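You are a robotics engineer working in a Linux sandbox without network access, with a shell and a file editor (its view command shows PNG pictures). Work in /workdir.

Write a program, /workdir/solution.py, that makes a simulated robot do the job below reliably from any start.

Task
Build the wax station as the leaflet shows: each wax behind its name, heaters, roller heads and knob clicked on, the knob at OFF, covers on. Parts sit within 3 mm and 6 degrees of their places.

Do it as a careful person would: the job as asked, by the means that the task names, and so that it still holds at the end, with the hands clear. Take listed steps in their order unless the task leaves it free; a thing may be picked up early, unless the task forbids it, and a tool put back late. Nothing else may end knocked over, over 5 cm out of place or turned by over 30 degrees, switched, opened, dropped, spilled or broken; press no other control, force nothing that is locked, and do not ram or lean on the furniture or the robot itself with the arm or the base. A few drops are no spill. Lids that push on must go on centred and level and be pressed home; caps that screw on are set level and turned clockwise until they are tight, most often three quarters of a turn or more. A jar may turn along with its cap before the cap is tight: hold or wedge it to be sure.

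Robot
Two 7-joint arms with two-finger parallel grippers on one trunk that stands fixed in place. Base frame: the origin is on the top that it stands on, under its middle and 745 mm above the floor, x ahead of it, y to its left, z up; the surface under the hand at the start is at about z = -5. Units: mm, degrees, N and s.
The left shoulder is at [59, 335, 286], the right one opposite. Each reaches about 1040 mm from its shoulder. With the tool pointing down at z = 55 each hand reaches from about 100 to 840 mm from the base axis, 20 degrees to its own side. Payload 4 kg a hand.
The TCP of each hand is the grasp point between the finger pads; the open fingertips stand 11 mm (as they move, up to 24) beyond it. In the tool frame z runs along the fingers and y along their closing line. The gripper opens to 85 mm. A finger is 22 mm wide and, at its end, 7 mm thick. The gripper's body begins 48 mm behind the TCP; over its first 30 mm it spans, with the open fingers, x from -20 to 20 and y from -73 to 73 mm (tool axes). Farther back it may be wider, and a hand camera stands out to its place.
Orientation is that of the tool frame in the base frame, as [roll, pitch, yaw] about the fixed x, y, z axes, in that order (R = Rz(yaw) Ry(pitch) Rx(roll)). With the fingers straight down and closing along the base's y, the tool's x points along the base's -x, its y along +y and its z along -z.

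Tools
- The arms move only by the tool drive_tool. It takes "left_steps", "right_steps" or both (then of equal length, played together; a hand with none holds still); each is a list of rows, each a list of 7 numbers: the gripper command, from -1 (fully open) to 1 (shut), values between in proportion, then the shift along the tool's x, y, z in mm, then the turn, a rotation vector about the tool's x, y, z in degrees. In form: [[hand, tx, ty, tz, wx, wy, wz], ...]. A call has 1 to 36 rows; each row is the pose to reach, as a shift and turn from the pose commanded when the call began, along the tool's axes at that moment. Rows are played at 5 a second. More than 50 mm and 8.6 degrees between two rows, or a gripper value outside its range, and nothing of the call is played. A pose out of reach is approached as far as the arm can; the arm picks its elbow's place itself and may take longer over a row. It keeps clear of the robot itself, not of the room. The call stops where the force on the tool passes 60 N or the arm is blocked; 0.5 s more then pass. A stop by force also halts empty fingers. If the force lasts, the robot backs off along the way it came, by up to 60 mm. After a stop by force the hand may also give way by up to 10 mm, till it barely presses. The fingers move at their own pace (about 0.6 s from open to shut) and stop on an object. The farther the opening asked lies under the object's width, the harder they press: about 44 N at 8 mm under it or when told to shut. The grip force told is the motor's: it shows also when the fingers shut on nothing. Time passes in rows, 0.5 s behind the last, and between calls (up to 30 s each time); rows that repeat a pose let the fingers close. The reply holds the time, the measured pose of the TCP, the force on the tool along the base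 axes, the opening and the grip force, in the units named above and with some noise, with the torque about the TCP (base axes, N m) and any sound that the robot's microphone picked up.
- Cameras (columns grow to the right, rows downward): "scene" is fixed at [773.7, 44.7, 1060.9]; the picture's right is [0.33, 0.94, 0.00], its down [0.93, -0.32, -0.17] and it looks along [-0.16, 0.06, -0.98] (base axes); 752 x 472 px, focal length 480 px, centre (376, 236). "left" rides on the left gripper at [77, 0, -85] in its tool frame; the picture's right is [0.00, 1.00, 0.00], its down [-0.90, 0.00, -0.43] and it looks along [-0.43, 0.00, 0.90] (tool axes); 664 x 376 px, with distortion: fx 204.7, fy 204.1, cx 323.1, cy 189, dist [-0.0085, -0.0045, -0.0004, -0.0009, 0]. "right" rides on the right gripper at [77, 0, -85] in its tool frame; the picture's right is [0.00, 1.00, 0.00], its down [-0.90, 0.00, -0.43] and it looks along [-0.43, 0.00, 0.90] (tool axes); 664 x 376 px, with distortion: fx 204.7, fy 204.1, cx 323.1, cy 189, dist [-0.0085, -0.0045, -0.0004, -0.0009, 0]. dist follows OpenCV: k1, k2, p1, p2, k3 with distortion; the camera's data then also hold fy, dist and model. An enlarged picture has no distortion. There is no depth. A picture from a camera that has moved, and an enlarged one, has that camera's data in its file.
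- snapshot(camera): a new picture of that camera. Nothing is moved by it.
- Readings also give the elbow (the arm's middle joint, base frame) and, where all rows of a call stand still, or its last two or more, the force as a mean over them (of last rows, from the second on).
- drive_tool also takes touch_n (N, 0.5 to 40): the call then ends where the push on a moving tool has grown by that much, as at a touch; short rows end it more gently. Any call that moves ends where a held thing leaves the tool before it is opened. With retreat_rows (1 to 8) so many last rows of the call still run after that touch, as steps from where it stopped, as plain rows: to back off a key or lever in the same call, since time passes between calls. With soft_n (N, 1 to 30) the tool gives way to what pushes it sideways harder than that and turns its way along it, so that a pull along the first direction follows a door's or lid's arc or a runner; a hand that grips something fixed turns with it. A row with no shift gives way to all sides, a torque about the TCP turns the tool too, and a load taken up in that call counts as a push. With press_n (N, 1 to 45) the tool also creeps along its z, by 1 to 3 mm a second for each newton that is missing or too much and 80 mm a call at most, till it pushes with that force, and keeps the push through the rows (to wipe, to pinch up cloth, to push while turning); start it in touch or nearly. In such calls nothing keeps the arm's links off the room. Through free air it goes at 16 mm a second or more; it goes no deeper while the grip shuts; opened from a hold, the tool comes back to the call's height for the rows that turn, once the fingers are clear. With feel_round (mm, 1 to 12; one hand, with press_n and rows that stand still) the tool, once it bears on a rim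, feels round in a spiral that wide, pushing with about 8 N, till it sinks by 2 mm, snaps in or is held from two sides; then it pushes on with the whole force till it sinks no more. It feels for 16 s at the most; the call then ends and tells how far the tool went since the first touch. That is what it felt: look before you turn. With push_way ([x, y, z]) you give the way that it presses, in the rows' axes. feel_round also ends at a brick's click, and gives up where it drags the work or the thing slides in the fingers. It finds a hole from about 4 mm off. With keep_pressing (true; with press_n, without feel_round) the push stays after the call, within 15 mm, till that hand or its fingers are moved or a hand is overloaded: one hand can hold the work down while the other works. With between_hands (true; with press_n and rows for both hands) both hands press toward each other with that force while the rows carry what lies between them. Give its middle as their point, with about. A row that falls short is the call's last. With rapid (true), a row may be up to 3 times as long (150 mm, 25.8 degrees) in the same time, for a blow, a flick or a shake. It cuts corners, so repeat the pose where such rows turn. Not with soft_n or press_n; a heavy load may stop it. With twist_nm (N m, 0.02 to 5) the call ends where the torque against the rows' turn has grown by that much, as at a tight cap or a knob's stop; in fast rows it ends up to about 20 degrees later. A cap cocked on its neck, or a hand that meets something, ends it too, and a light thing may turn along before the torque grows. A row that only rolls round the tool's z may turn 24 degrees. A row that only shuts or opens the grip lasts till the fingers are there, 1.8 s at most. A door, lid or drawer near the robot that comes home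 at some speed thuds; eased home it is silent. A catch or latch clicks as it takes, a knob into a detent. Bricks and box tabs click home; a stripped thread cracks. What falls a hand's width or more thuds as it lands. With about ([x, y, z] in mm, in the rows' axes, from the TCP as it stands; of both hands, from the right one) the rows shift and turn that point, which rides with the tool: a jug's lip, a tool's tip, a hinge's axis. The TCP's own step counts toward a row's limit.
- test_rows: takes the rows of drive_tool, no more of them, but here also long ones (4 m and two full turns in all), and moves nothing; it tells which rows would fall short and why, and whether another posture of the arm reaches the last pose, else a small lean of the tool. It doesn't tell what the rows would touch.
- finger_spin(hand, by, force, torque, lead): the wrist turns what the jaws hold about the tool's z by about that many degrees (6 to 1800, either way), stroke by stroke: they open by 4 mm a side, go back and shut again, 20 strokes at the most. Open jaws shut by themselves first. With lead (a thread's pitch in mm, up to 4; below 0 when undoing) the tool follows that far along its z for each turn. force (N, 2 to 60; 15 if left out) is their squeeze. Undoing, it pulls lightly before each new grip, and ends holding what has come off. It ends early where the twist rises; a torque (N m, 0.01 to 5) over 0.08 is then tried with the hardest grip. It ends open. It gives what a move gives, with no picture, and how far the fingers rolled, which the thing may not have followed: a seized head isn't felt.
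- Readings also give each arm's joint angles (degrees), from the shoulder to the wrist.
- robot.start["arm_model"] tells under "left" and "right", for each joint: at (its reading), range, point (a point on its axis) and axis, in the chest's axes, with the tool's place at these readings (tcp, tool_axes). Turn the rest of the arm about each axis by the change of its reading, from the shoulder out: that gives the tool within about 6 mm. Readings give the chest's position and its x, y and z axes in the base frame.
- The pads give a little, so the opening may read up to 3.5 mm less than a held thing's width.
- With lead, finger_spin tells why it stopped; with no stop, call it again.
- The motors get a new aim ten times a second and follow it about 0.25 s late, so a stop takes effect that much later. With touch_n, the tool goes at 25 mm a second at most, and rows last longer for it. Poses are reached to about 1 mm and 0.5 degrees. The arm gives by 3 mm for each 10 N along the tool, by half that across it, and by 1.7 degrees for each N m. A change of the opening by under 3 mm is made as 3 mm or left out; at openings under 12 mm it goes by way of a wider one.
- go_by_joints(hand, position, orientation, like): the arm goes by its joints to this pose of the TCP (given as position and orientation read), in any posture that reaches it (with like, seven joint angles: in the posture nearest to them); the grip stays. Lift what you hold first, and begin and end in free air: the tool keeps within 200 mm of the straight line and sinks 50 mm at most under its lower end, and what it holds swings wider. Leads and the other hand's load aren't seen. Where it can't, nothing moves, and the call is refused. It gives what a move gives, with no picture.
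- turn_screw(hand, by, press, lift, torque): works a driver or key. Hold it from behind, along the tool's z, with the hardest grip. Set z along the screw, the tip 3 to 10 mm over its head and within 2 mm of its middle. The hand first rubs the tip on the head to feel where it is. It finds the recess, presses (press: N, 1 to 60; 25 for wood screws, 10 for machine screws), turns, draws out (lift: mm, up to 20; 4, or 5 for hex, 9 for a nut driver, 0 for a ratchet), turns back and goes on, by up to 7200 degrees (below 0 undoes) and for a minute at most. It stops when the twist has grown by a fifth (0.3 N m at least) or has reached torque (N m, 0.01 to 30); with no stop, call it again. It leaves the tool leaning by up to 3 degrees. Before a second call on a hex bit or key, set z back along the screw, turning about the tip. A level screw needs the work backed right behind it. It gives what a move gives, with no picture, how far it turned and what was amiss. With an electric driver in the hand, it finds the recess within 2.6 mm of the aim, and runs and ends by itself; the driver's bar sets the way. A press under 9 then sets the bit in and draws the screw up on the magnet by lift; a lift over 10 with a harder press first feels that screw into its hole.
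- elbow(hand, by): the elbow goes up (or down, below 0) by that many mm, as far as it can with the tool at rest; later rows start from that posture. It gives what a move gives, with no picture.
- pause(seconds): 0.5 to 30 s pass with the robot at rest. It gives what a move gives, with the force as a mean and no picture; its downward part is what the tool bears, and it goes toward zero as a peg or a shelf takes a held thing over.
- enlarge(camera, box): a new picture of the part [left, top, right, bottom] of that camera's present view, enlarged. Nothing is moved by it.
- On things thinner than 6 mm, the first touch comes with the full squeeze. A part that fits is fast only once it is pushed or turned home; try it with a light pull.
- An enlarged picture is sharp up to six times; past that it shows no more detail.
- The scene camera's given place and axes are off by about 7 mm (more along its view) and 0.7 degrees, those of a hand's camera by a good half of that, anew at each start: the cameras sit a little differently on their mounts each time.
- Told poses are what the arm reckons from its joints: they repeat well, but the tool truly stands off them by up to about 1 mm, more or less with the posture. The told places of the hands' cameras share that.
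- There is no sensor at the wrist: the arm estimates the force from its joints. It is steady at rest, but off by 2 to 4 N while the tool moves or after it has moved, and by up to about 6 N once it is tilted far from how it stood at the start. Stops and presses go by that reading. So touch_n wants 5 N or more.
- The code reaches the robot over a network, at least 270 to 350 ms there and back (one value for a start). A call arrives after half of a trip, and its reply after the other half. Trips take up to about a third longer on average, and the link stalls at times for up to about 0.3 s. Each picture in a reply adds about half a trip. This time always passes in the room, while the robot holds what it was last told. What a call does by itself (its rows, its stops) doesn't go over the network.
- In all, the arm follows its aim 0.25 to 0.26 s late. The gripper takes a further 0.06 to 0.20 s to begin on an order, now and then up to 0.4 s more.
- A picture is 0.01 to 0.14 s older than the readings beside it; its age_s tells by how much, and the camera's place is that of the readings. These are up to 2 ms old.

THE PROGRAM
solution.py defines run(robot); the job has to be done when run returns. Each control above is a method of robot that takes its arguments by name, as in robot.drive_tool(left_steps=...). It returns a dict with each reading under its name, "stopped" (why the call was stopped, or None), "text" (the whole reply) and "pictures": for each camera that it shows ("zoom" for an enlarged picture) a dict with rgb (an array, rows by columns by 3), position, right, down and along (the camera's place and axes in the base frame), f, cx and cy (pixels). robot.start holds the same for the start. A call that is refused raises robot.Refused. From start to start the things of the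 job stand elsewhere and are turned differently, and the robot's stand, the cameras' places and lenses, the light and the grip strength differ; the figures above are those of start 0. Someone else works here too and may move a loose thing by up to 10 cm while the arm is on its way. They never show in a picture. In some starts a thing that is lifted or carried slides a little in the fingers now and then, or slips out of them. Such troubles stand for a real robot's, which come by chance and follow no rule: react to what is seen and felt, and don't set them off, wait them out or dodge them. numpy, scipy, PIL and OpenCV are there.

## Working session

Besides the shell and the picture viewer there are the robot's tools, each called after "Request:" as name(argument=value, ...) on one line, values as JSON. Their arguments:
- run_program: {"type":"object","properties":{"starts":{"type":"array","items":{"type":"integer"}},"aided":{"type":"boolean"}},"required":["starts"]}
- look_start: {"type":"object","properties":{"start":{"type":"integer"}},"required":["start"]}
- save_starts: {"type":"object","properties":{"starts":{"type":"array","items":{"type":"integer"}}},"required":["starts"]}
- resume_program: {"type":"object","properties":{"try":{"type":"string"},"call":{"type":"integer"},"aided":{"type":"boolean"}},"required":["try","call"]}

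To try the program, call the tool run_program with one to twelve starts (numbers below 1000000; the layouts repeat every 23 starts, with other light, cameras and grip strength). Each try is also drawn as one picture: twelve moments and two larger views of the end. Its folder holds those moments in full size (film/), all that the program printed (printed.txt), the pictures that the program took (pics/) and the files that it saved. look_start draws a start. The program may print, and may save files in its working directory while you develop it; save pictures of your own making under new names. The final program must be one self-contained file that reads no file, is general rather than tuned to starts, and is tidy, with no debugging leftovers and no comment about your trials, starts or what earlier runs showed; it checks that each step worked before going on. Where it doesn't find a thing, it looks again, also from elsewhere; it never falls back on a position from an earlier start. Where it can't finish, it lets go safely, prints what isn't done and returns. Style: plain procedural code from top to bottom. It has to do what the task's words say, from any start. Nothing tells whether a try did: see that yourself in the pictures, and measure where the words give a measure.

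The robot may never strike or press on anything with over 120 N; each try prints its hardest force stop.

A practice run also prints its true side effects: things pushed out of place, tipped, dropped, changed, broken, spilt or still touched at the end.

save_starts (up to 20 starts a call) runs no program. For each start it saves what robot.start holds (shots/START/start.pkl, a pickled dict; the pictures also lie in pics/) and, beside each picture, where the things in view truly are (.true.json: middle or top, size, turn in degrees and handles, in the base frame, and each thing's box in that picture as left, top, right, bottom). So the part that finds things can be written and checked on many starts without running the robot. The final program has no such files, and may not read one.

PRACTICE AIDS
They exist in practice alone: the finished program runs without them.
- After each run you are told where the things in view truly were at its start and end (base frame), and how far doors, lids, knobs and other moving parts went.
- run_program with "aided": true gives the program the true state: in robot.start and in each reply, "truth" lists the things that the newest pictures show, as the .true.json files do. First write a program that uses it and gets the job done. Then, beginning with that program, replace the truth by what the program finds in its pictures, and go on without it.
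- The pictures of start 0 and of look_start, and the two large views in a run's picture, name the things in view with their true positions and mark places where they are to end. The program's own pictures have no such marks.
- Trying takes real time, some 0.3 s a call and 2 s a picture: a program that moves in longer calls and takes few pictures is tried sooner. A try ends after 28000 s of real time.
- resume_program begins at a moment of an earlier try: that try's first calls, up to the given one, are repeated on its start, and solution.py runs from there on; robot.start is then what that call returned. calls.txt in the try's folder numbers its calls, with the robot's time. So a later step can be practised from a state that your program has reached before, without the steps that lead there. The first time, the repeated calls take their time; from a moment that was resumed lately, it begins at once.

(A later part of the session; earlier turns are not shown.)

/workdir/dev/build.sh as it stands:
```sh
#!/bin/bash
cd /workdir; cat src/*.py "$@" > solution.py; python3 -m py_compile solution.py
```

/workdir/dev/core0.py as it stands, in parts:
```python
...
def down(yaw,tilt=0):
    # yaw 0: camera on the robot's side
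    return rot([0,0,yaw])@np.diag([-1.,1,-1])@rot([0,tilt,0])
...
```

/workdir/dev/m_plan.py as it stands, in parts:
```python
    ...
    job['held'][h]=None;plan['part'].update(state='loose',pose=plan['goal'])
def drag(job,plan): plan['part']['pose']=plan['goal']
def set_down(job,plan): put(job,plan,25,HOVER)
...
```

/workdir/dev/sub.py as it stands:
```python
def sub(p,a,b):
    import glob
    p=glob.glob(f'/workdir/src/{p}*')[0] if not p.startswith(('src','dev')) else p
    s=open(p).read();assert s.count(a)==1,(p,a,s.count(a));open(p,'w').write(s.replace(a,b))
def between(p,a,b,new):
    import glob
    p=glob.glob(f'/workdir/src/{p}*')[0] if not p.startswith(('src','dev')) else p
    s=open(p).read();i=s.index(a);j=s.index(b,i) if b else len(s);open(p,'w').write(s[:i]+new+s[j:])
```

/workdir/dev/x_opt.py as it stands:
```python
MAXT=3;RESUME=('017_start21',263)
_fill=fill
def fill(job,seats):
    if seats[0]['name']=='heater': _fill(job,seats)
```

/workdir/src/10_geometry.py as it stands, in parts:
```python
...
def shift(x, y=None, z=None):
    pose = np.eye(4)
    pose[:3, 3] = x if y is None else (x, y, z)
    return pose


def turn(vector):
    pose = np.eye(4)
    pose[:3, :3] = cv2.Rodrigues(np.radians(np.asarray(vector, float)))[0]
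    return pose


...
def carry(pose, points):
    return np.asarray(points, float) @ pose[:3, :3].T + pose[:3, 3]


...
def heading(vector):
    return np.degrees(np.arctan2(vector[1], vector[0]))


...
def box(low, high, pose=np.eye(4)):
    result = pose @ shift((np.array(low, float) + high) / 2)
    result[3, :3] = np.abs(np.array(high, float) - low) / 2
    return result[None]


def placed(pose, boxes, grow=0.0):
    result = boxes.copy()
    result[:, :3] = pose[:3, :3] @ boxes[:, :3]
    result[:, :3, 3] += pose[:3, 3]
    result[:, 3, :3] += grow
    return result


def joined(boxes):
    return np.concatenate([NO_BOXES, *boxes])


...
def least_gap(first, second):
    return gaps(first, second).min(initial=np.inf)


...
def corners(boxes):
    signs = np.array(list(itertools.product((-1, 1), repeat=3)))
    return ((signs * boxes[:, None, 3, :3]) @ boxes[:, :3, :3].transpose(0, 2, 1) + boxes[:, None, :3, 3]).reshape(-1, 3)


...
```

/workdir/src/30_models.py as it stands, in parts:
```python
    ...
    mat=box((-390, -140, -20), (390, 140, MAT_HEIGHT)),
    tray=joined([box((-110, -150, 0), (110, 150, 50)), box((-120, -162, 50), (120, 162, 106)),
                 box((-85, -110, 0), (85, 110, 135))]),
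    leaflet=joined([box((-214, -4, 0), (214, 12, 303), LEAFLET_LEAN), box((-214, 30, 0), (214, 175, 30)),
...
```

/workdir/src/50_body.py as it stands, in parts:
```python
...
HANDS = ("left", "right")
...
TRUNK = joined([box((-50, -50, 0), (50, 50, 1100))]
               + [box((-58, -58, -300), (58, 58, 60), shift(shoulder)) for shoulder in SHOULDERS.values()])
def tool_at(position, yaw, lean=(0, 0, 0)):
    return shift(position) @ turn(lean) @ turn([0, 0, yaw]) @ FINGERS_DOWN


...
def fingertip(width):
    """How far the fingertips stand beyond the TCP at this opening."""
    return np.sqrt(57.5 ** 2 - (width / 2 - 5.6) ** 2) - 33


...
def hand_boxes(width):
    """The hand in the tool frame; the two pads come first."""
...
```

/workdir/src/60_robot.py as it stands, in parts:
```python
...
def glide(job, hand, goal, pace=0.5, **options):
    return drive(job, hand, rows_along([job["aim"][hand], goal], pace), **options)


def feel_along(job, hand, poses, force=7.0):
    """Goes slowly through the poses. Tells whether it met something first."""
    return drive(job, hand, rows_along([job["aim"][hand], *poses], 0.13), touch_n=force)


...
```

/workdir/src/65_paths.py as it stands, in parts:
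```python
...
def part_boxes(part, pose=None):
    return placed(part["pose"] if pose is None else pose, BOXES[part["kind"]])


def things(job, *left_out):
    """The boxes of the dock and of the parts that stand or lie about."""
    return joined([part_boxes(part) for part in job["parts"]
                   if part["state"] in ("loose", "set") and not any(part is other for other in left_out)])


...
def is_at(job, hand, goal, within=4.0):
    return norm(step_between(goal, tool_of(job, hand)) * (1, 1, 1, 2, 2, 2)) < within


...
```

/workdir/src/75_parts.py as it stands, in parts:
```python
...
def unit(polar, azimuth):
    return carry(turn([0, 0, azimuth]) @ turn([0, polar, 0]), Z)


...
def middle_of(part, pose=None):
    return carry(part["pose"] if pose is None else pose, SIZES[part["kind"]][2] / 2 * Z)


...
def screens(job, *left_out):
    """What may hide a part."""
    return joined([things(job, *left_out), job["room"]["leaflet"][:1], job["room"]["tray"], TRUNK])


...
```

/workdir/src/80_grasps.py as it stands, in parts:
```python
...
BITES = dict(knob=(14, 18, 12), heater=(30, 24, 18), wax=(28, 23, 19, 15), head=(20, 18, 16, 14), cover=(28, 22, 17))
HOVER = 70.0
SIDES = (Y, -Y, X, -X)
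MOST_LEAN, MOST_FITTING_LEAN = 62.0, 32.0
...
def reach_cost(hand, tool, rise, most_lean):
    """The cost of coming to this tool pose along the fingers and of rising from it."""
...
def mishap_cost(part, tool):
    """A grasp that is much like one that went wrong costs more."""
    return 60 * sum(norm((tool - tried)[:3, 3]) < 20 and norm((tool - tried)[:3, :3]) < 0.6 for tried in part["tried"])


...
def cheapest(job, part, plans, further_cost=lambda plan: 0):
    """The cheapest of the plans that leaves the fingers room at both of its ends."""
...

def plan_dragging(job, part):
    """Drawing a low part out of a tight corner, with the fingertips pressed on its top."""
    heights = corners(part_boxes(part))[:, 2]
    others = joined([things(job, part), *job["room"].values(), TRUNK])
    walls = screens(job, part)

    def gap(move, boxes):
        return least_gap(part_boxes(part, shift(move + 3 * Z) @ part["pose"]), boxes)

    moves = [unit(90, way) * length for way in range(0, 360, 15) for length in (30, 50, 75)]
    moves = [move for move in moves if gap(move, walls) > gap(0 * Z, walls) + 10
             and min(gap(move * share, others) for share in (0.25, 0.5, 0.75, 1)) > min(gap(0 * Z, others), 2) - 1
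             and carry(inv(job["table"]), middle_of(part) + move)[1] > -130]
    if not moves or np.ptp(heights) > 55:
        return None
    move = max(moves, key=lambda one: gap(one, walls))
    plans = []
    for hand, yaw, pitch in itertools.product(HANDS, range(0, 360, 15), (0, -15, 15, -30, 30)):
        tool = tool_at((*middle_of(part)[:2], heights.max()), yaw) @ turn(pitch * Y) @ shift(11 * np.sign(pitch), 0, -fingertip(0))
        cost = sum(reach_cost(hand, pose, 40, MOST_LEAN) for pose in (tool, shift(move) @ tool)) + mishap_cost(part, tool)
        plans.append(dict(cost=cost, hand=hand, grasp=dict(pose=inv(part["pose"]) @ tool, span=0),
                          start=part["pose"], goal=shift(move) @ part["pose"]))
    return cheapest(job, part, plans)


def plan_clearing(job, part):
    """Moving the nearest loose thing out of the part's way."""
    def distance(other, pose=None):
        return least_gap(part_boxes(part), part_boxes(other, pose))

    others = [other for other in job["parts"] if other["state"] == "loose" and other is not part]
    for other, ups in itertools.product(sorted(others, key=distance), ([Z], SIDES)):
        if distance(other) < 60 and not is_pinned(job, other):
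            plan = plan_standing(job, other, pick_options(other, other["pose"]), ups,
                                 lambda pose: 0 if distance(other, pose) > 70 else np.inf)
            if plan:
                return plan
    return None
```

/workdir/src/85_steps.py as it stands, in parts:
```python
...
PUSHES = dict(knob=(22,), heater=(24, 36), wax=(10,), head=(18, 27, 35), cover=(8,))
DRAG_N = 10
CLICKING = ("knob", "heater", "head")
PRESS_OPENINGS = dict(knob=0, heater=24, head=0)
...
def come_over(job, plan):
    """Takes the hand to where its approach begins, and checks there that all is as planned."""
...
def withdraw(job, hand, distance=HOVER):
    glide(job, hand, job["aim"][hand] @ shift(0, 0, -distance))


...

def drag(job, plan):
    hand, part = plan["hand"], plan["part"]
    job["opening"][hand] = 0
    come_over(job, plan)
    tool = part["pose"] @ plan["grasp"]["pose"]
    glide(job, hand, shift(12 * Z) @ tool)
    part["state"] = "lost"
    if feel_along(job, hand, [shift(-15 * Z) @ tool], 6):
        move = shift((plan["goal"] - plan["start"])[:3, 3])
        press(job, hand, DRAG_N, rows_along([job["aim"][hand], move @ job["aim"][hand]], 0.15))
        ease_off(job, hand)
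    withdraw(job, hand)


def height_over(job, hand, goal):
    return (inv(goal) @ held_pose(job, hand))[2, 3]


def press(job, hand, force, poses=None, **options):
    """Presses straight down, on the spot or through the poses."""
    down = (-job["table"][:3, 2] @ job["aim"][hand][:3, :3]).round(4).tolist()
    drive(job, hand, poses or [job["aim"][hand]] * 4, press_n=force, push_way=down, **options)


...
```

View /workdir/pics/a.png

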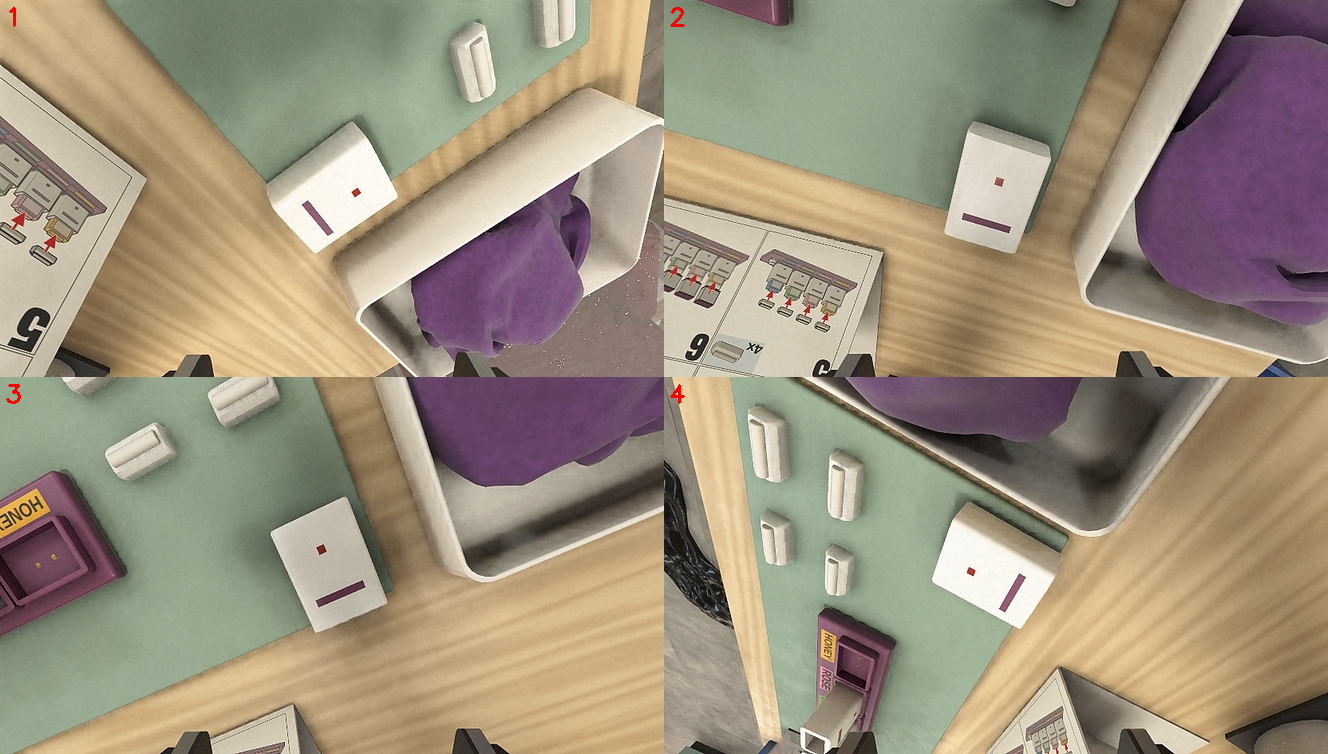

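```bash
cd /workdir && grep -n "" runs/018*/mycalls.txt | sed -n '116,124p' | cut -c1-330; grep -n "60 N" runs/018*/mycalls.txt | cut -c1-60; sed -n '176,184p' runs/018*/mycalls.txt | cut -c1-330
```

```text
116:379 792.7 drive_tool left 5 {} [419.1, -318.0, 78.2] [-179.7, 15.4, 150.1] F [-0.8, -1.0, 0.0] w 0.0 j [64, 63, -2, 46, 12, 59, 140] 
117:380 794.8 drive_tool left 8 {'touch_n': 6} [419.7, -317.9, 65.4] [-179.7, 15.3, 150.1] F [-1.8, -0.5, 1.0] w 0.0 j [63, 64, -3, 47, 13, 57, 140] {'stopped': "stopped in row 6 (left hand): the force on the tool changed by as much as was asked; the commanded pose now lies on the row's line, as far along as the tool got"}
118:381 797.0 drive_tool left 7 {'press_n': 10, 'push_way': [0.2642, 0.0042, 0.9644]} [414.4, -294.8, 68.8] [-178.8, 16.4, 150.3] F [1.0, -5.8, 11.4] w 0.0 j [63, 59, -3, 58, 14, 50, 138] 
119:382 798.1 drive_tool left 1 {} [413.9, -292.8, 69.4] [-179.1, 16.1, 150.2] F [0.9, -4.3, 8.1] w 0.0 j [63, 59, -3, 58, 14, 51, 139] 
120:383 799.5 drive_tool left 1 {} [412.4, -288.6, 64.4] [-179.7, 15.4, 150.0] F [-1.2, -0.1, 1.1] w 0.0 j [63, 59, -3, 58, 14, 51, 139] {'stopped': 'stopped in row 1 (left hand): the force on the tool passed its limit at 60 N (the readings are from after the stop); the commanded pose is now the measured one', 'stops so far': '1
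121:384 803.6 drive_tool left 16 {} [355.9, 155.8, 196.9] [-172.4, 1.1, -129.9] F [-1.5, 1.1, -0.7] w 0.0 j [42, 8, 14, 122, -3, 43, 103] {'stops so far': '1, the hardest at 60 N'}
122:385 807.6 drive_tool left 16 {} [299.7, 600.5, 329.4] [-179.8, -0.1, -50.1] F [0.2, -1.2, -1.9] w 0.0 j [0, 10, 59, 96, -9, 79, 110] {'stops so far': '1, the hardest at 60 N'}
123:386 810.0 go_by_joints left 0 {'position': [299.92500000000007, 600.1250000000001, 329.84999999999997], 'orientation': [-179.95001546615805, -0.02503161597178507, -50.02496725574273], 'like': [-24.639940262051446, 8.462338902655622, 28.600000000000005, 95.22034773224625, -4.214056978787213, 78.53893445603047, 103.89061543310
124:387 812.2 go_by_joints left 0 {'position': [299.92500000000007, 600.1250000000001, 329.84999999999997], 'orientation': [-179.95001546615805, -0.02503161597178507, -50.02496725574273], 'like': [-48.416016645207165, 7.282435323187315, 0.0, 94.47707923698768, -0.03279129856435681, 78.19471863744619, 98.44766881266656]} [300.0, 
120:383 799.5 drive_tool left 1 {} [412.4, -288.6, 64.4] [-1
121:384 803.6 drive_tool left 16 {} [355.9, 155.8, 196.9] [-
122:385 807.6 drive_tool left 16 {} [299.7, 600.5, 329.4] [-
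123:386 810.0 go_by_joints left 0 {'position': [299.92500000
124:387 812.2 go_by_joints left 0 {'position': [299.92500000
125:388 814.7 drive_tool right 8 {} [338.7, -429.4, 276.1] [
126:389 816.7 go_by_joints right 0 {'position': [339.2248619
127:390 819.9 drive_tool right 8 {} [382.6, -245.2, 216.8] [
128:391 822.9 go_by_joints right 0 {'position': [382.4156205
130:393 826.1 drive_tool right 9 {} [436.8, -323.9, 231.5] [
132:395 829.2 drive_tool right 9 {} [363.3, -309.0, 225.4] [
134:397 832.6 drive_tool right 10 {} [388.4, -390.0, 217.1] 
135:398 834.9 go_by_joints right 0 {'position': [388.1838028
138:401 842.8 drive_tool right 16 {} [429.2, -310.5, 133.2] 
140:403 845.1 drive_tool right 5 {} [413.3, -318.9, 77.8] [1
141:404 847.2 drive_tool right 8 {'touch_n': 6} [413.5, -318
142:405 849.4 drive_tool right 7 {'press_n': 10, 'push_way':
143:406 850.7 drive_tool right 2 {} [405.0, -289.7, 67.0] [1
144:407 852.7 drive_tool right 6 {} [421.6, -279.5, 135.3] [
145:408 856.0 drive_tool right 8 {} [384.4, -245.8, 217.1] [
146:409 857.8 go_by_joints right 0 {'position': [384.0465891
148:411 861.1 drive_tool right 9 {} [438.8, -324.9, 231.0] [
150:413 864.3 drive_tool right 9 {} [364.1, -310.9, 225.1] [
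152:415 867.6 drive_tool right 10 {} [388.9, -391.3, 216.9] 
153:416 870.0 go_by_joints right 0 {'position': [389.0955545
156:419 877.8 drive_tool right 13 {} [403.6, -362.1, 177.0] 
157:420 881.2 drive_tool right 13 {} [420.8, -330.7, 133.7] 
158:421 883.6 go_by_joints right 0 {'position': [420.5682033
160:423 886.0 drive_tool right 5 {} [415.2, -312.4, 77.4] [1
161:424 888.0 drive_tool right 8 {'touch_n': 6} [415.5, -312
162:425 889.8 drive_tool right 7 {'press_n': 10, 'push_way':
163:426 891.8 drive_tool right 6 {} [420.4, -316.6, 133.9] [
164:427 895.5 drive_tool right 11 {} [383.2, -246.6, 217.6] 
165:428 897.9 go_by_joints right 0 {'position': [383.8062695
167:430 901.0 drive_tool right 9 {} [438.5, -325.6, 231.4] [
168:431 902.9 go_by_joints right 0 {'position': [438.3091353
170:433 906.1 drive_tool right 9 {} [364.0, -310.1, 225.2] [
172:435 909.4 drive_tool right 10 {} [389.0, -391.0, 216.6] 
173:436 911.3 go_by_joints right 0 {'position': [389.1011120
176:439 917.6 drive_tool right 8 {} [429.2, -323.3, 133.4] [
178:441 920.0 drive_tool right 5 {} [412.4, -314.2, 77.2] [1
179:442 922.0 drive_tool right 8 {'touch_n': 6} [412.9, -314
180:443 924.2 drive_tool right 7 {'press_n': 10, 'push_way':
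181:444 925.4 drive_tool right 2 {} [413.0, -284.4, 66.6] [1
182:445 927.5 drive_tool right 6 {} [428.3, -293.0, 134.5] [
183:446 930.7 drive_tool right 8 {} [388.2, -389.9, 217.4] [
185:448 934.0 drive_tool right 10 {} [363.6, -309.3, 225.0] 
187:450 937.2 drive_tool right 9 {} [437.2, -324.6, 230.5] [
189:452 940.3 drive_tool right 9 {} [383.2, -245.4, 217.2] [
190:453 942.5 go_by_joints right 0 {'position': [383.3395159
193:456 949.5 drive_tool right 12 {} [431.7, -307.3, 133.0] 
195:458 951.9 drive_tool right 5 {} [413.3, -306.8, 77.4] [1
196:459 953.8 drive_tool right 8 {'touch_n': 6} [414.0, -306
197:460 956.8 drive_tool right 11 {'press_n': 10, 'push_way'
198:461 958.9 drive_tool right 6 {} [418.7, -257.7, 127.5] [
199:462 962.5 drive_tool right 11 {} [391.2, -382.0, 217.4] 
200:463 964.4 go_by_joints right 0 {'position': [391.5403782
202:465 967.8 drive_tool right 10 {} [365.7, -302.0, 225.4] 
204:467 970.9 drive_tool right 9 {} [439.1, -314.1, 230.7] [
206:469 974.2 drive_tool right 9 {} [382.1, -236.6, 216.8] [
207:470 976.4 go_by_joints right 0 {'position': [382.2893624
210:473 982.2 drive_tool right 8 {} [341.4, -418.2, 273.9] [
211:474 984.8 drive_tool right 8 {} [299.7, -600.4, 329.7] [
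212:475 987.2 go_by_joints right 0 {'position': [299.925, -6
213:476 992.7 drive_tool left 12 {} [316.9, 301.3, 251.5] [-
214:477 995.4 go_by_joints left 0 {'position': [317.82750459
215:478 998.7 drive_tool left 12 {} [336.8, -12.3, 168.2] [-
216:479 1001.9 drive_tool left 12 {} [355.7, -310.8, 89.4] [
218:481 1003.9 drive_tool left 3 {} [369.0, -308.2, 64.8] [-
220:483 1007.5 drive_tool left 11 {'touch_n': 7.0} [390.5, -
221:484 1008.9 drive_tool left 2 {} [390.1, -308.8, 29.5] [-
223:486 1011.3 drive_tool left 4 {'touch_n': 10} [390.3, -30
224:487 1015.5 drive_tool left 16 {} [377.5, -95.7, 155.1] [
225:488 1019.3 drive_tool left 15 {} [359.8, 196.2, 94.3] [-
226:489 1021.3 go_by_joints left 0 {'position': [358.9131607
228:491 1024.4 drive_tool left 9 {'touch_n': 6} [358.8, 195.
229:492 1026.1 drive_tool left 2 {} [358.8, 195.7, 70.9] [-1
230:493 1028.1 drive_tool left 6 {} [333.4, 140.5, 106.5] [-
232:495 1030.2 drive_tool left 4 {} [318.6, 105.0, 129.2] [-
233:496 1034.8 drive_tool left 18 {} [374.3, 199.4, 149.0] [
235:498 1036.8 drive_tool left 3 {} [370.2, 201.1, 120.4] [1
237:500 1040.4 drive_tool left 11 {'touch_n': 7.0} [363.9, 2
238:501 1042.0 drive_tool left 2 {} [364.1, 203.4, 79.6] [18
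240:503 1044.5 drive_tool left 4 {'touch_n': 10} [364.1, 203
241:504 1048.7 drive_tool left 17 {} [493.7, -90.6, 213.6] [
242:505 1050.4 drive_tool left 4 {} [493.7, -90.9, 141.8] [1
244:507 1052.5 drive_tool left 4 {} [494.4, -91.5, 118.5] [1
246:509 1055.3 drive_tool left 7 {'touch_n': 7.0} [494.7, -9
247:510 1056.9 drive_tool left 4 {'press_n': 24, 'push_way':
248:511 1058.5 drive_tool left 4 {'press_n': 36, 'push_way':
249:512 1060.0 drive_tool left 3 {} [494.6, -91.7, 99.7] [18
250:513 1061.2 drive_tool left 2 {} [494.6, -91.7, 99.7] [18
251:514 1062.2 drive_tool left 1 {} [494.6, -91.7, 99.7] [18
252:515 1064.2 drive_tool left 2 {} [494.6, -91.7, 99.7] [18
253:516 1066.2 drive_tool left 5 {} [494.7, -99.4, 156.3] [-
254:517 1069.7 drive_tool left 13 {} [398.0, 250.4, 243.5] [
255:518 1073.3 drive_tool left 13 {} [300.8, 600.0, 329.7] [
256:519 1075.6 go_by_joints left 0 {'position': [300.2000000
439 917.6 drive_tool right 8 {} [429.2, -323.3, 133.4] [179.8, 15.0, -30.0] F [-1.8, -0.7, -0.1] w 0.0 j [-7, 30, -4, 103, -5, 60, -24] {'stops so far': '2, the hardest at 60 N'}
440 enlarge {'camera': 'right', 'box': [40, 4, 601, 322]} view 42
441 920.0 drive_tool right 5 {} [412.4, -314.2, 77.2] [179.9, 15.0, -30.1] F [-2.2, -2.6, -0.4] w 0.0 j [-6, 35, -4, 110, -6, 49, -23] {'stops so far': '2, the hardest at 60 N'}
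442 922.0 drive_tool right 8 {'touch_n': 6} [412.9, -314.2, 65.3] [179.9, 14.9, -30.1] F [-2.2, -1.6, -0.4] w 0.0 j [-6, 36, -4, 110, -6, 47, -23] {'stopped': "stopped in row 6 (right hand): the force on the tool changed by as much as was asked; the commanded pose now lies on the row's line, as far along as the tool got", 'stops
443 924.2 drive_tool right 7 {'press_n': 10, 'push_way': [0.2568, -0.0008, 0.9665]} [413.5, -287.8, 66.3] [179.4, 14.6, -30.4] F [-3.1, -7.9, 13.0] w 0.0 j [-2, 36, -4, 110, -6, 47, -27] {'stops so far': '2, the hardest at 60 N'}
444 925.4 drive_tool right 2 {} [413.0, -284.4, 66.6] [179.8, 14.9, -30.1] F [-0.5, -3.0, 0.3] w 0.0 j [-3, 36, -5, 110, -7, 47, -27] {'stops so far': '2, the hardest at 60 N'}
445 927.5 drive_tool right 6 {} [428.3, -293.0, 134.5] [179.9, 14.9, -30.1] F [-2.3, -0.9, -0.4] w 0.0 j [-3, 30, -4, 104, -6, 60, -27] {'stops so far': '2, the hardest at 60 N'}
446 930.7 drive_tool right 8 {} [388.2, -389.9, 217.4] [-162.0, 19.6, -55.0] F [-2.1, -3.3, 1.9] w 84.8 j [-32, 16, 1, 112, -27, 66, -11] {'stops so far': '2, the hardest at 60 N'}
447 enlarge {'camera': 'right', 'box': [139, 33, 502, 239]} view 43
```

```bash
cd /workdir && cat > /tmp/e.py <<'EOF'
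exec(open('/workdir/dev/sub.py').read())
between('80','def plan_dragging','def plan_clearing','''def pushing_tools(part, way):
    """Tool poses with the shut fingertips just behind the part, with their costs."""
    own = part_boxes(part)
    foot = np.r_[middle_of(part)[:2], corners(own)[:, 2].min()]
    for spin, lean, aside, height in itertools.product(
            (0, 90, 180, 270), (0 * Y, 15 * Y, 30 * Y, 20 * X, -20 * X), (0, -12, 12, -24, 24), (9, 16)):
        tool = (shift(foot) @ turn(heading(way) * Z) @ tool_at((0, aside, height), spin, lean) @ shift(-fingertip(0) * Z))
        if least_gap(placed(tool, hand_boxes(0)[:2]), own) < -6:
            while (gap := least_gap(placed(tool, hand_boxes(0)), own)) < 2.5:
                tool = shift(-way * (3 - gap)) @ tool
            yield abs(aside) + height + 5 * (spin % 180 > 0) + mishap_cost(part, tool), tool


def plan_pushing(job, part):
    """Pushing a low part out of a tight corner."""
    walls, others = screens(job, part), joined([things(job, part), *job["room"].values(), TRUNK])

    def gap(move, boxes):
        return least_gap(part_boxes(part, shift(move + 3 * Z) @ part["pose"]), boxes)

    moves = [unit(90, way) * PUSH_LENGTH for way in range(0, 360, 15)]
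    moves = [move for move in moves if gap(move, walls) > gap(0 * Z, walls) + 8
             and min(gap(move * share, others) for share in (0.25, 0.5, 0.75, 1)) > min(gap(0 * Z, others), 2) - 1
             and carry(inv(job["table"]), middle_of(part) + move)[1] > -130]
    if np.ptp(corners(part_boxes(part))[:, 2]) > 55:
        return None
    for move in sorted(moves, key=lambda one: -gap(one, walls)):
        goal = shift(move) @ part["pose"]
        plan = cheapest(job, part, [
            dict(cost=cost + sum(reach_cost(hand, pose, 40, MOST_LEAN) for pose in (tool, shift(move) @ tool)),
                 hand=hand, grasp=dict(pose=inv(part["pose"]) @ tool, span=0), start=part["pose"], goal=goal)
            for cost, tool in pushing_tools(part, move / PUSH_LENGTH) for hand in HANDS])
        if plan:
            return plan
    return None


''')
sub('80','HOVER = 70.0\n','HOVER, PUSH_LENGTH = 70.0, 45.0\n')
between('85','def drag(','def height_over','''def push(job, plan):
    hand, part = plan["hand"], plan["part"]
    job["opening"][hand] = 0
    come_over(job, plan)
    tool, move = part["pose"] @ plan["grasp"]["pose"], (plan["goal"] - plan["start"])[:3, 3]
    part["state"] = "lost"
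    if feel_along(job, hand, [tool @ shift(0, 0, 10 - HOVER), tool]) and not is_at(job, hand, tool):
        raise RuntimeError(f"the fingers met something behind the {part['name']}")
    feel_along(job, hand, [shift(move) @ tool], 9)
    glide(job, hand, shift(-0.15 * move) @ job["aim"][hand], 0.3)
    withdraw(job, hand)


''')
sub('85','DRAG_N = 10\n','')
sub('85','''def press(job, hand, force, poses=None, **options):
    """Presses straight down, on the spot or through the poses."""''','''def press(job, hand, force, **options):
    """Presses straight down."""''')
sub('85','poses or [job["aim"][hand]] * 4','[job["aim"][hand]] * 4')
sub('90','plan_dragging','plan_pushing')
sub('90','drag(job, plan)','push(job, plan)')
sub('30','''    tray=joined([box((-110, -150, 0), (110, 150, 50)), box((-120, -162, 50), (120, 162, 106)),
                 box((-85, -110, 0), (85, 110, 135))]),''','''    tray=joined([box((-108, -148, 0), (108, 148, 35)), box((-113, -153, 35), (113, 153, 70)),
                 box((-118, -158, 70), (118, 158, 106)), box((-85, -110, 0), (85, 110, 135))]),''')
sub('dev/m_plan.py','def drag(','def push(')
EOF
python3 /tmp/e.py && time python3 dev/m_plan.py 017_start21 | head -20
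```

```text
/workdir/runs/017_start21/state96.pkl
  PLAN fit knob off left 24.4 [50, 50] 14 [0, 0, 0] 0.4s
  PLAN fit heater azure right 12.9 [58, 58] 30 [0, 0, 0] 0.5s
  PLAN fit heater aloe right 13.1 [58, 58] 30 [0, 0, 0] 0.3s
  PLAN move heater left 44.8 [84, 84] 30 [-69, -69, -69] [-224, 100, -1, 69, 69, 69] 0.8s
  PLAN move heater right 112.9 [84, 84] 30 [-35, 35, 85] [-82, 100, -20, 0, 0, -60] 1.1s
  PLAN fit heater rose right 12.7 [58, 58] 30 [0, 0, 180] 0.3s
  PLAN move heater right 29.6 [20, 20] None [-103, 17, 21] [-310, 15, 0, 0, -127, -127] 1.1s
  PLAN move heater left 128.1 [84, 84] 30 [-47, 47, 81] [-307, 50, -20, 0, 0, -120] 0.5s
  PLAN fit heater honey right 12.3 [58, 58] 30 [0, 0, 180] 0.2s
  PLAN fit rose wax rose left 11.9 [44, 44] 28 [0, 0, 0] 1.2s
  PLAN fit azure wax azure left 16.6 [44, 44] 28 [0, 0, 0] 0.7s
  PLAN fit honey wax honey right 18.7 [44, 44] 28 [0, 0, 0] 0.5s
  PLAN fit aloe wax aloe left 21.0 [44, 44] 28 [0, -8, 0] 0.2s
  PLAN fit roller head azure right 28.0 [43, 43] 18 [0, 0, 180] 0.5s
  PLAN fit roller head aloe right 28.2 [43, 43] 18 [0, 0, 0] 0.3s
  PLAN fit roller head rose right 29.9 [43, 43] 18 [0, 0, 180] 0.2s
  PLAN fit roller head honey right 30.1 [43, 43] 18 [0, 0, 0] 0.1s
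  PLAN fit cover honey left 20.9 [52, 52] 28 [0, 0, 0] 0.6s
  PLAN fit cover rose left 21.1 [52, 52] 28 [0, 0, 0] 0.4s
real	0m11.707s
user	0m11.518s
sys	0m0.067s
```

```bash
cd /workdir && dev/build.sh dev/trace.py dev/x_opt.py
```

```text
(no output)
```

Request:
resume_program(try="017_start21", call=263)

```text
start 21: the program ran to its end; ended at 673 s after 75 calls; force stops 0; side effects: none; picture: runs/020_start21/film.png
truly, at the start (base frame, mm): honey wax cartridge middle [224.0, 270.0, 50.0], turned -55.0 degrees; roller cover middle [560.0, 295.0, 33.0], turned 96.0 degrees; rose wax cartridge middle [362.0, 471.0, 50.0], turned 82.0 degrees; roller cover middle [550.0, 387.0, 33.0], turned 96.0 degrees; aloe wax cartridge middle [327.0, 392.0, 58.0], turned 162.0 degrees; roller cover middle [495.0, 289.0, 33.0], turned 96.0 degrees; azure wax cartridge middle [605.0, 426.0, 50.0], turned 99.0 degrees; roller cover middle [485.0, 380.0, 33.0], turned 96.0 degrees; cartridge heater middle [477.0, -206.0, 44.0], turned 96.0 degrees; roller head middle [611.0, -192.0, 13.0], turned 96.0 degrees; cartridge heater middle [487.0, -298.0, 44.0], turned 96.0 degrees; roller head middle [621.0, -283.0, 13.0], turned 96.0 degrees; cartridge heater middle [398.0, -195.0, 21.0], turned -34.0 degrees; roller head middle [546.0, -199.0, 13.0], turned 96.0 degrees; cartridge heater middle [419.0, -315.0, 21.0], turned -84.0 degrees; roller head middle [556.0, -290.0, 13.0], turned 96.0 degrees
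truly, at the end (base frame, mm): honey wax cartridge middle [224.0, 270.0, 50.0], turned -55.0 degrees; roller cover middle [560.0, 296.0, 33.0], turned 96.0 degrees; rose wax cartridge middle [362.0, 471.0, 50.0], turned 82.0 degrees; roller cover middle [550.0, 387.0, 33.0], turned 96.0 degrees; aloe wax cartridge middle [328.0, 392.0, 58.0], turned 162.0 degrees; roller cover middle [495.0, 289.0, 33.0], turned 96.0 degrees; azure wax cartridge middle [605.0, 426.0, 50.0], turned 99.0 degrees; roller cover middle [486.0, 380.0, 33.0], turned 96.0 degrees; cartridge heater middle [479.0, 61.0, 64.0], turned 96.0 degrees; roller head middle [611.0, -192.0, 13.0], turned 96.0 degrees; cartridge heater middle [471.0, 136.0, 64.0], turned 96.0 degrees; roller head middle [621.0, -283.0, 13.0], turned 96.0 degrees; cartridge heater middle [487.0, -15.0, 64.0], turned 96.0 degrees; roller head middle [547.0, -199.0, 13.0], turned 96.0 degrees; cartridge heater middle [495.0, -90.0, 64.0], turned 96.0 degrees; roller head middle [556.0, -290.0, 13.0], turned 96.0 degrees
```

```bash
cd /workdir && cut -c1-170 runs/020*/debug.txt; sed -n '6,14p' runs/020*/mycalls.txt | cut -c1-200
```

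```text
c263 v-1 t520 r2 PLAN move heater right 29.59 [20, 20] None [-103.0 17.2 21.5] [-310.3 15.2 0.4 -0.4 -126.9 -127.1]
c265 v0 t526 r9 check heater [0.3 -1.1 0.3 0.2 -0.2 -0.3] 0.98
c280 v5 t554 r46 dock [0.5 -0.6 0.7 -0.0 -0.0 -0.2] 0.83
c280 v5 t554 r46 heater 0 [400.1 -314.0 44.3] 175.75 0.24 0.14
c280 v5 t554 r46 heater 0 [449.2 -316.1 44.8] 0.05 0.36 0.16
c280 v5 t554 r47 heater 1 [436.4 -305.4 20.3] 90.01 1.18 0.98
c280 v5 t554 r48 PLAN move heater right 122.66 [70, 84] 24 [-90.7 -90.7 -52.4] [-225.2 100.1 -1.0 69.2 69.4 69.4]
c283 v6 t563 r56 check heater [0.0 -0.4 0.2 -0.2 0.0 0.3] 0.99
c285 v7 t565 r58 check heater [-0.0 -0.2 0.1 -0.2 -0.0 -0.0] 0.98
c288 v8 t570 r66 hold heater [0.1 -0.0 0.3 -0.0 0.1 -0.1] [9.6 8.8 8.5 7.2 7.2 2.7]
c295 v10 t585 r91 check heater [-0.5 -0.2 -0.3 -0.3 -0.0 -0.1] 0.97
c295 v10 t585 r92 PLAN move heater right 115.97 [84, 84] 30 [-35.2 35.2 84.9] [-282.5 49.9 -20.2 0.0 0.0 -89.8]
c299 v11 t596 r102 check heater [-0.1 -0.1 -1.2 0.4 -0.1 0.1] 0.92
c301 v12 t598 r106 check heater [-0.0 0.0 0.5 -0.2 -0.0 0.1] 0.8
c304 v13 t603 r114 hold heater [-0.2 -0.1 0.0 0.0 -0.0 0.2] [7.9 7.1 6.8 5.6 5.3 5.7]
c313 v15 t623 r150 check heater [0.1 0.4 0.0 -0.0 -0.0 0.0] 0.99
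c313 v15 t623 r150 PLAN fit heater honey right 12.29 [58, 58] 30 [0.0 0.0 180.0]
c316 v16 t631 r158 check heater [-0.1 0.7 -0.4 0.0 0.0 0.0] 1.0
c318 v17 t633 r161 check heater [-0.1 -0.2 0.1 0.0 0.0 -0.1] 0.98
c321 v18 t638 r169 hold heater [-0.1 -0.1 -0.3 0.1 0.1 0.2] [9.1 8.3 8.0 6.7 6.7 6.7]
c326 v19 t649 r189 slid heater [-1.4 -0.1 -12.6 -0.0 0.1 -0.2] [2.3 3.1 6.6 5.3 5.3 5.5]
c326 v19 t649 r189 dock [-0.1 0.4 -0.8 0.0 -0.0 0.2] 1.0
c328 v20 t651 r193 slid heater [-0.6 -0.1 -12.2 -0.0 -0.1 -0.1] [2.4 4.0 7.4 6.0 6.1 4.6]
c328 v20 t651 r193 dock [-0.0 -0.1 0.0 0.0 -0.0 0.0] 1.0
c329 v20 t654 r198 touch [0.6 -0.4 1.2 -0.1 -0.1 0.0]
c330 v20 t656 r203 pressed 24 0.92 0
c331 v20 t658 r208 pressed 36 -0.08 1
269 537.2 drive_tool right 6 {} [390.9, -330.8, 100.8] [-165.2, 0.1, 120.1] F [-1.7, -1.0, -1.1] w 0.0 j [2, 30, -5, 112, 11, 51, 106] 
270 541.1 drive_tool right 12 {} [386.6, -243.5, 217.3] [162.0, 19.4, 59.0] F [-0.9, -3.0, -0.3] w 85.3 j [43, 16, 9, 112, 24, 64, 14] 
271 enlarge {'camera': 'right', 'box': [138, 34, 502, 240]} view 1
272 544.2 drive_tool right 9 {} [440.4, -322.6, 230.8] [-175.7, 11.1, 22.9] F [-2.8, -2.6, 0.4] w 85.3 j [15, 23, 20, 94, -7, 76, 29] 
273 546.1 go_by_joints right 0 {'position': [440.2170310045034, -322.3033904561895, 230.7131794218148], 'orientation': [-175.8064764657845, 11.224896238306581, 22.876584696234456], 'like': [1.31526966
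274 enlarge {'camera': 'right', 'box': [139, 33, 503, 239]} view 2
275 549.3 drive_tool right 9 {} [365.9, -308.3, 225.1] [-177.3, -7.5, -18.0] F [-2.0, -4.0, 0.4] w 85.3 j [7, 0, 3, 124, 0, 48, -22] 
276 enlarge {'camera': 'right', 'box': [138, 33, 502, 239]} view 3
277 552.6 drive_tool right 10 {} [391.6, -389.2, 216.8] [-161.8, 19.6, -54.3] F [-0.3, -2.0, 1.7] w 85.3 j [-17, 17, 20, 112, -31, 68, -5] 
```

```bash
cd /workdir && echo "MAXT=10" > dev/x_opt.py && dev/build.sh dev/trace.py dev/x_opt.py
```

```text
(no output)
```

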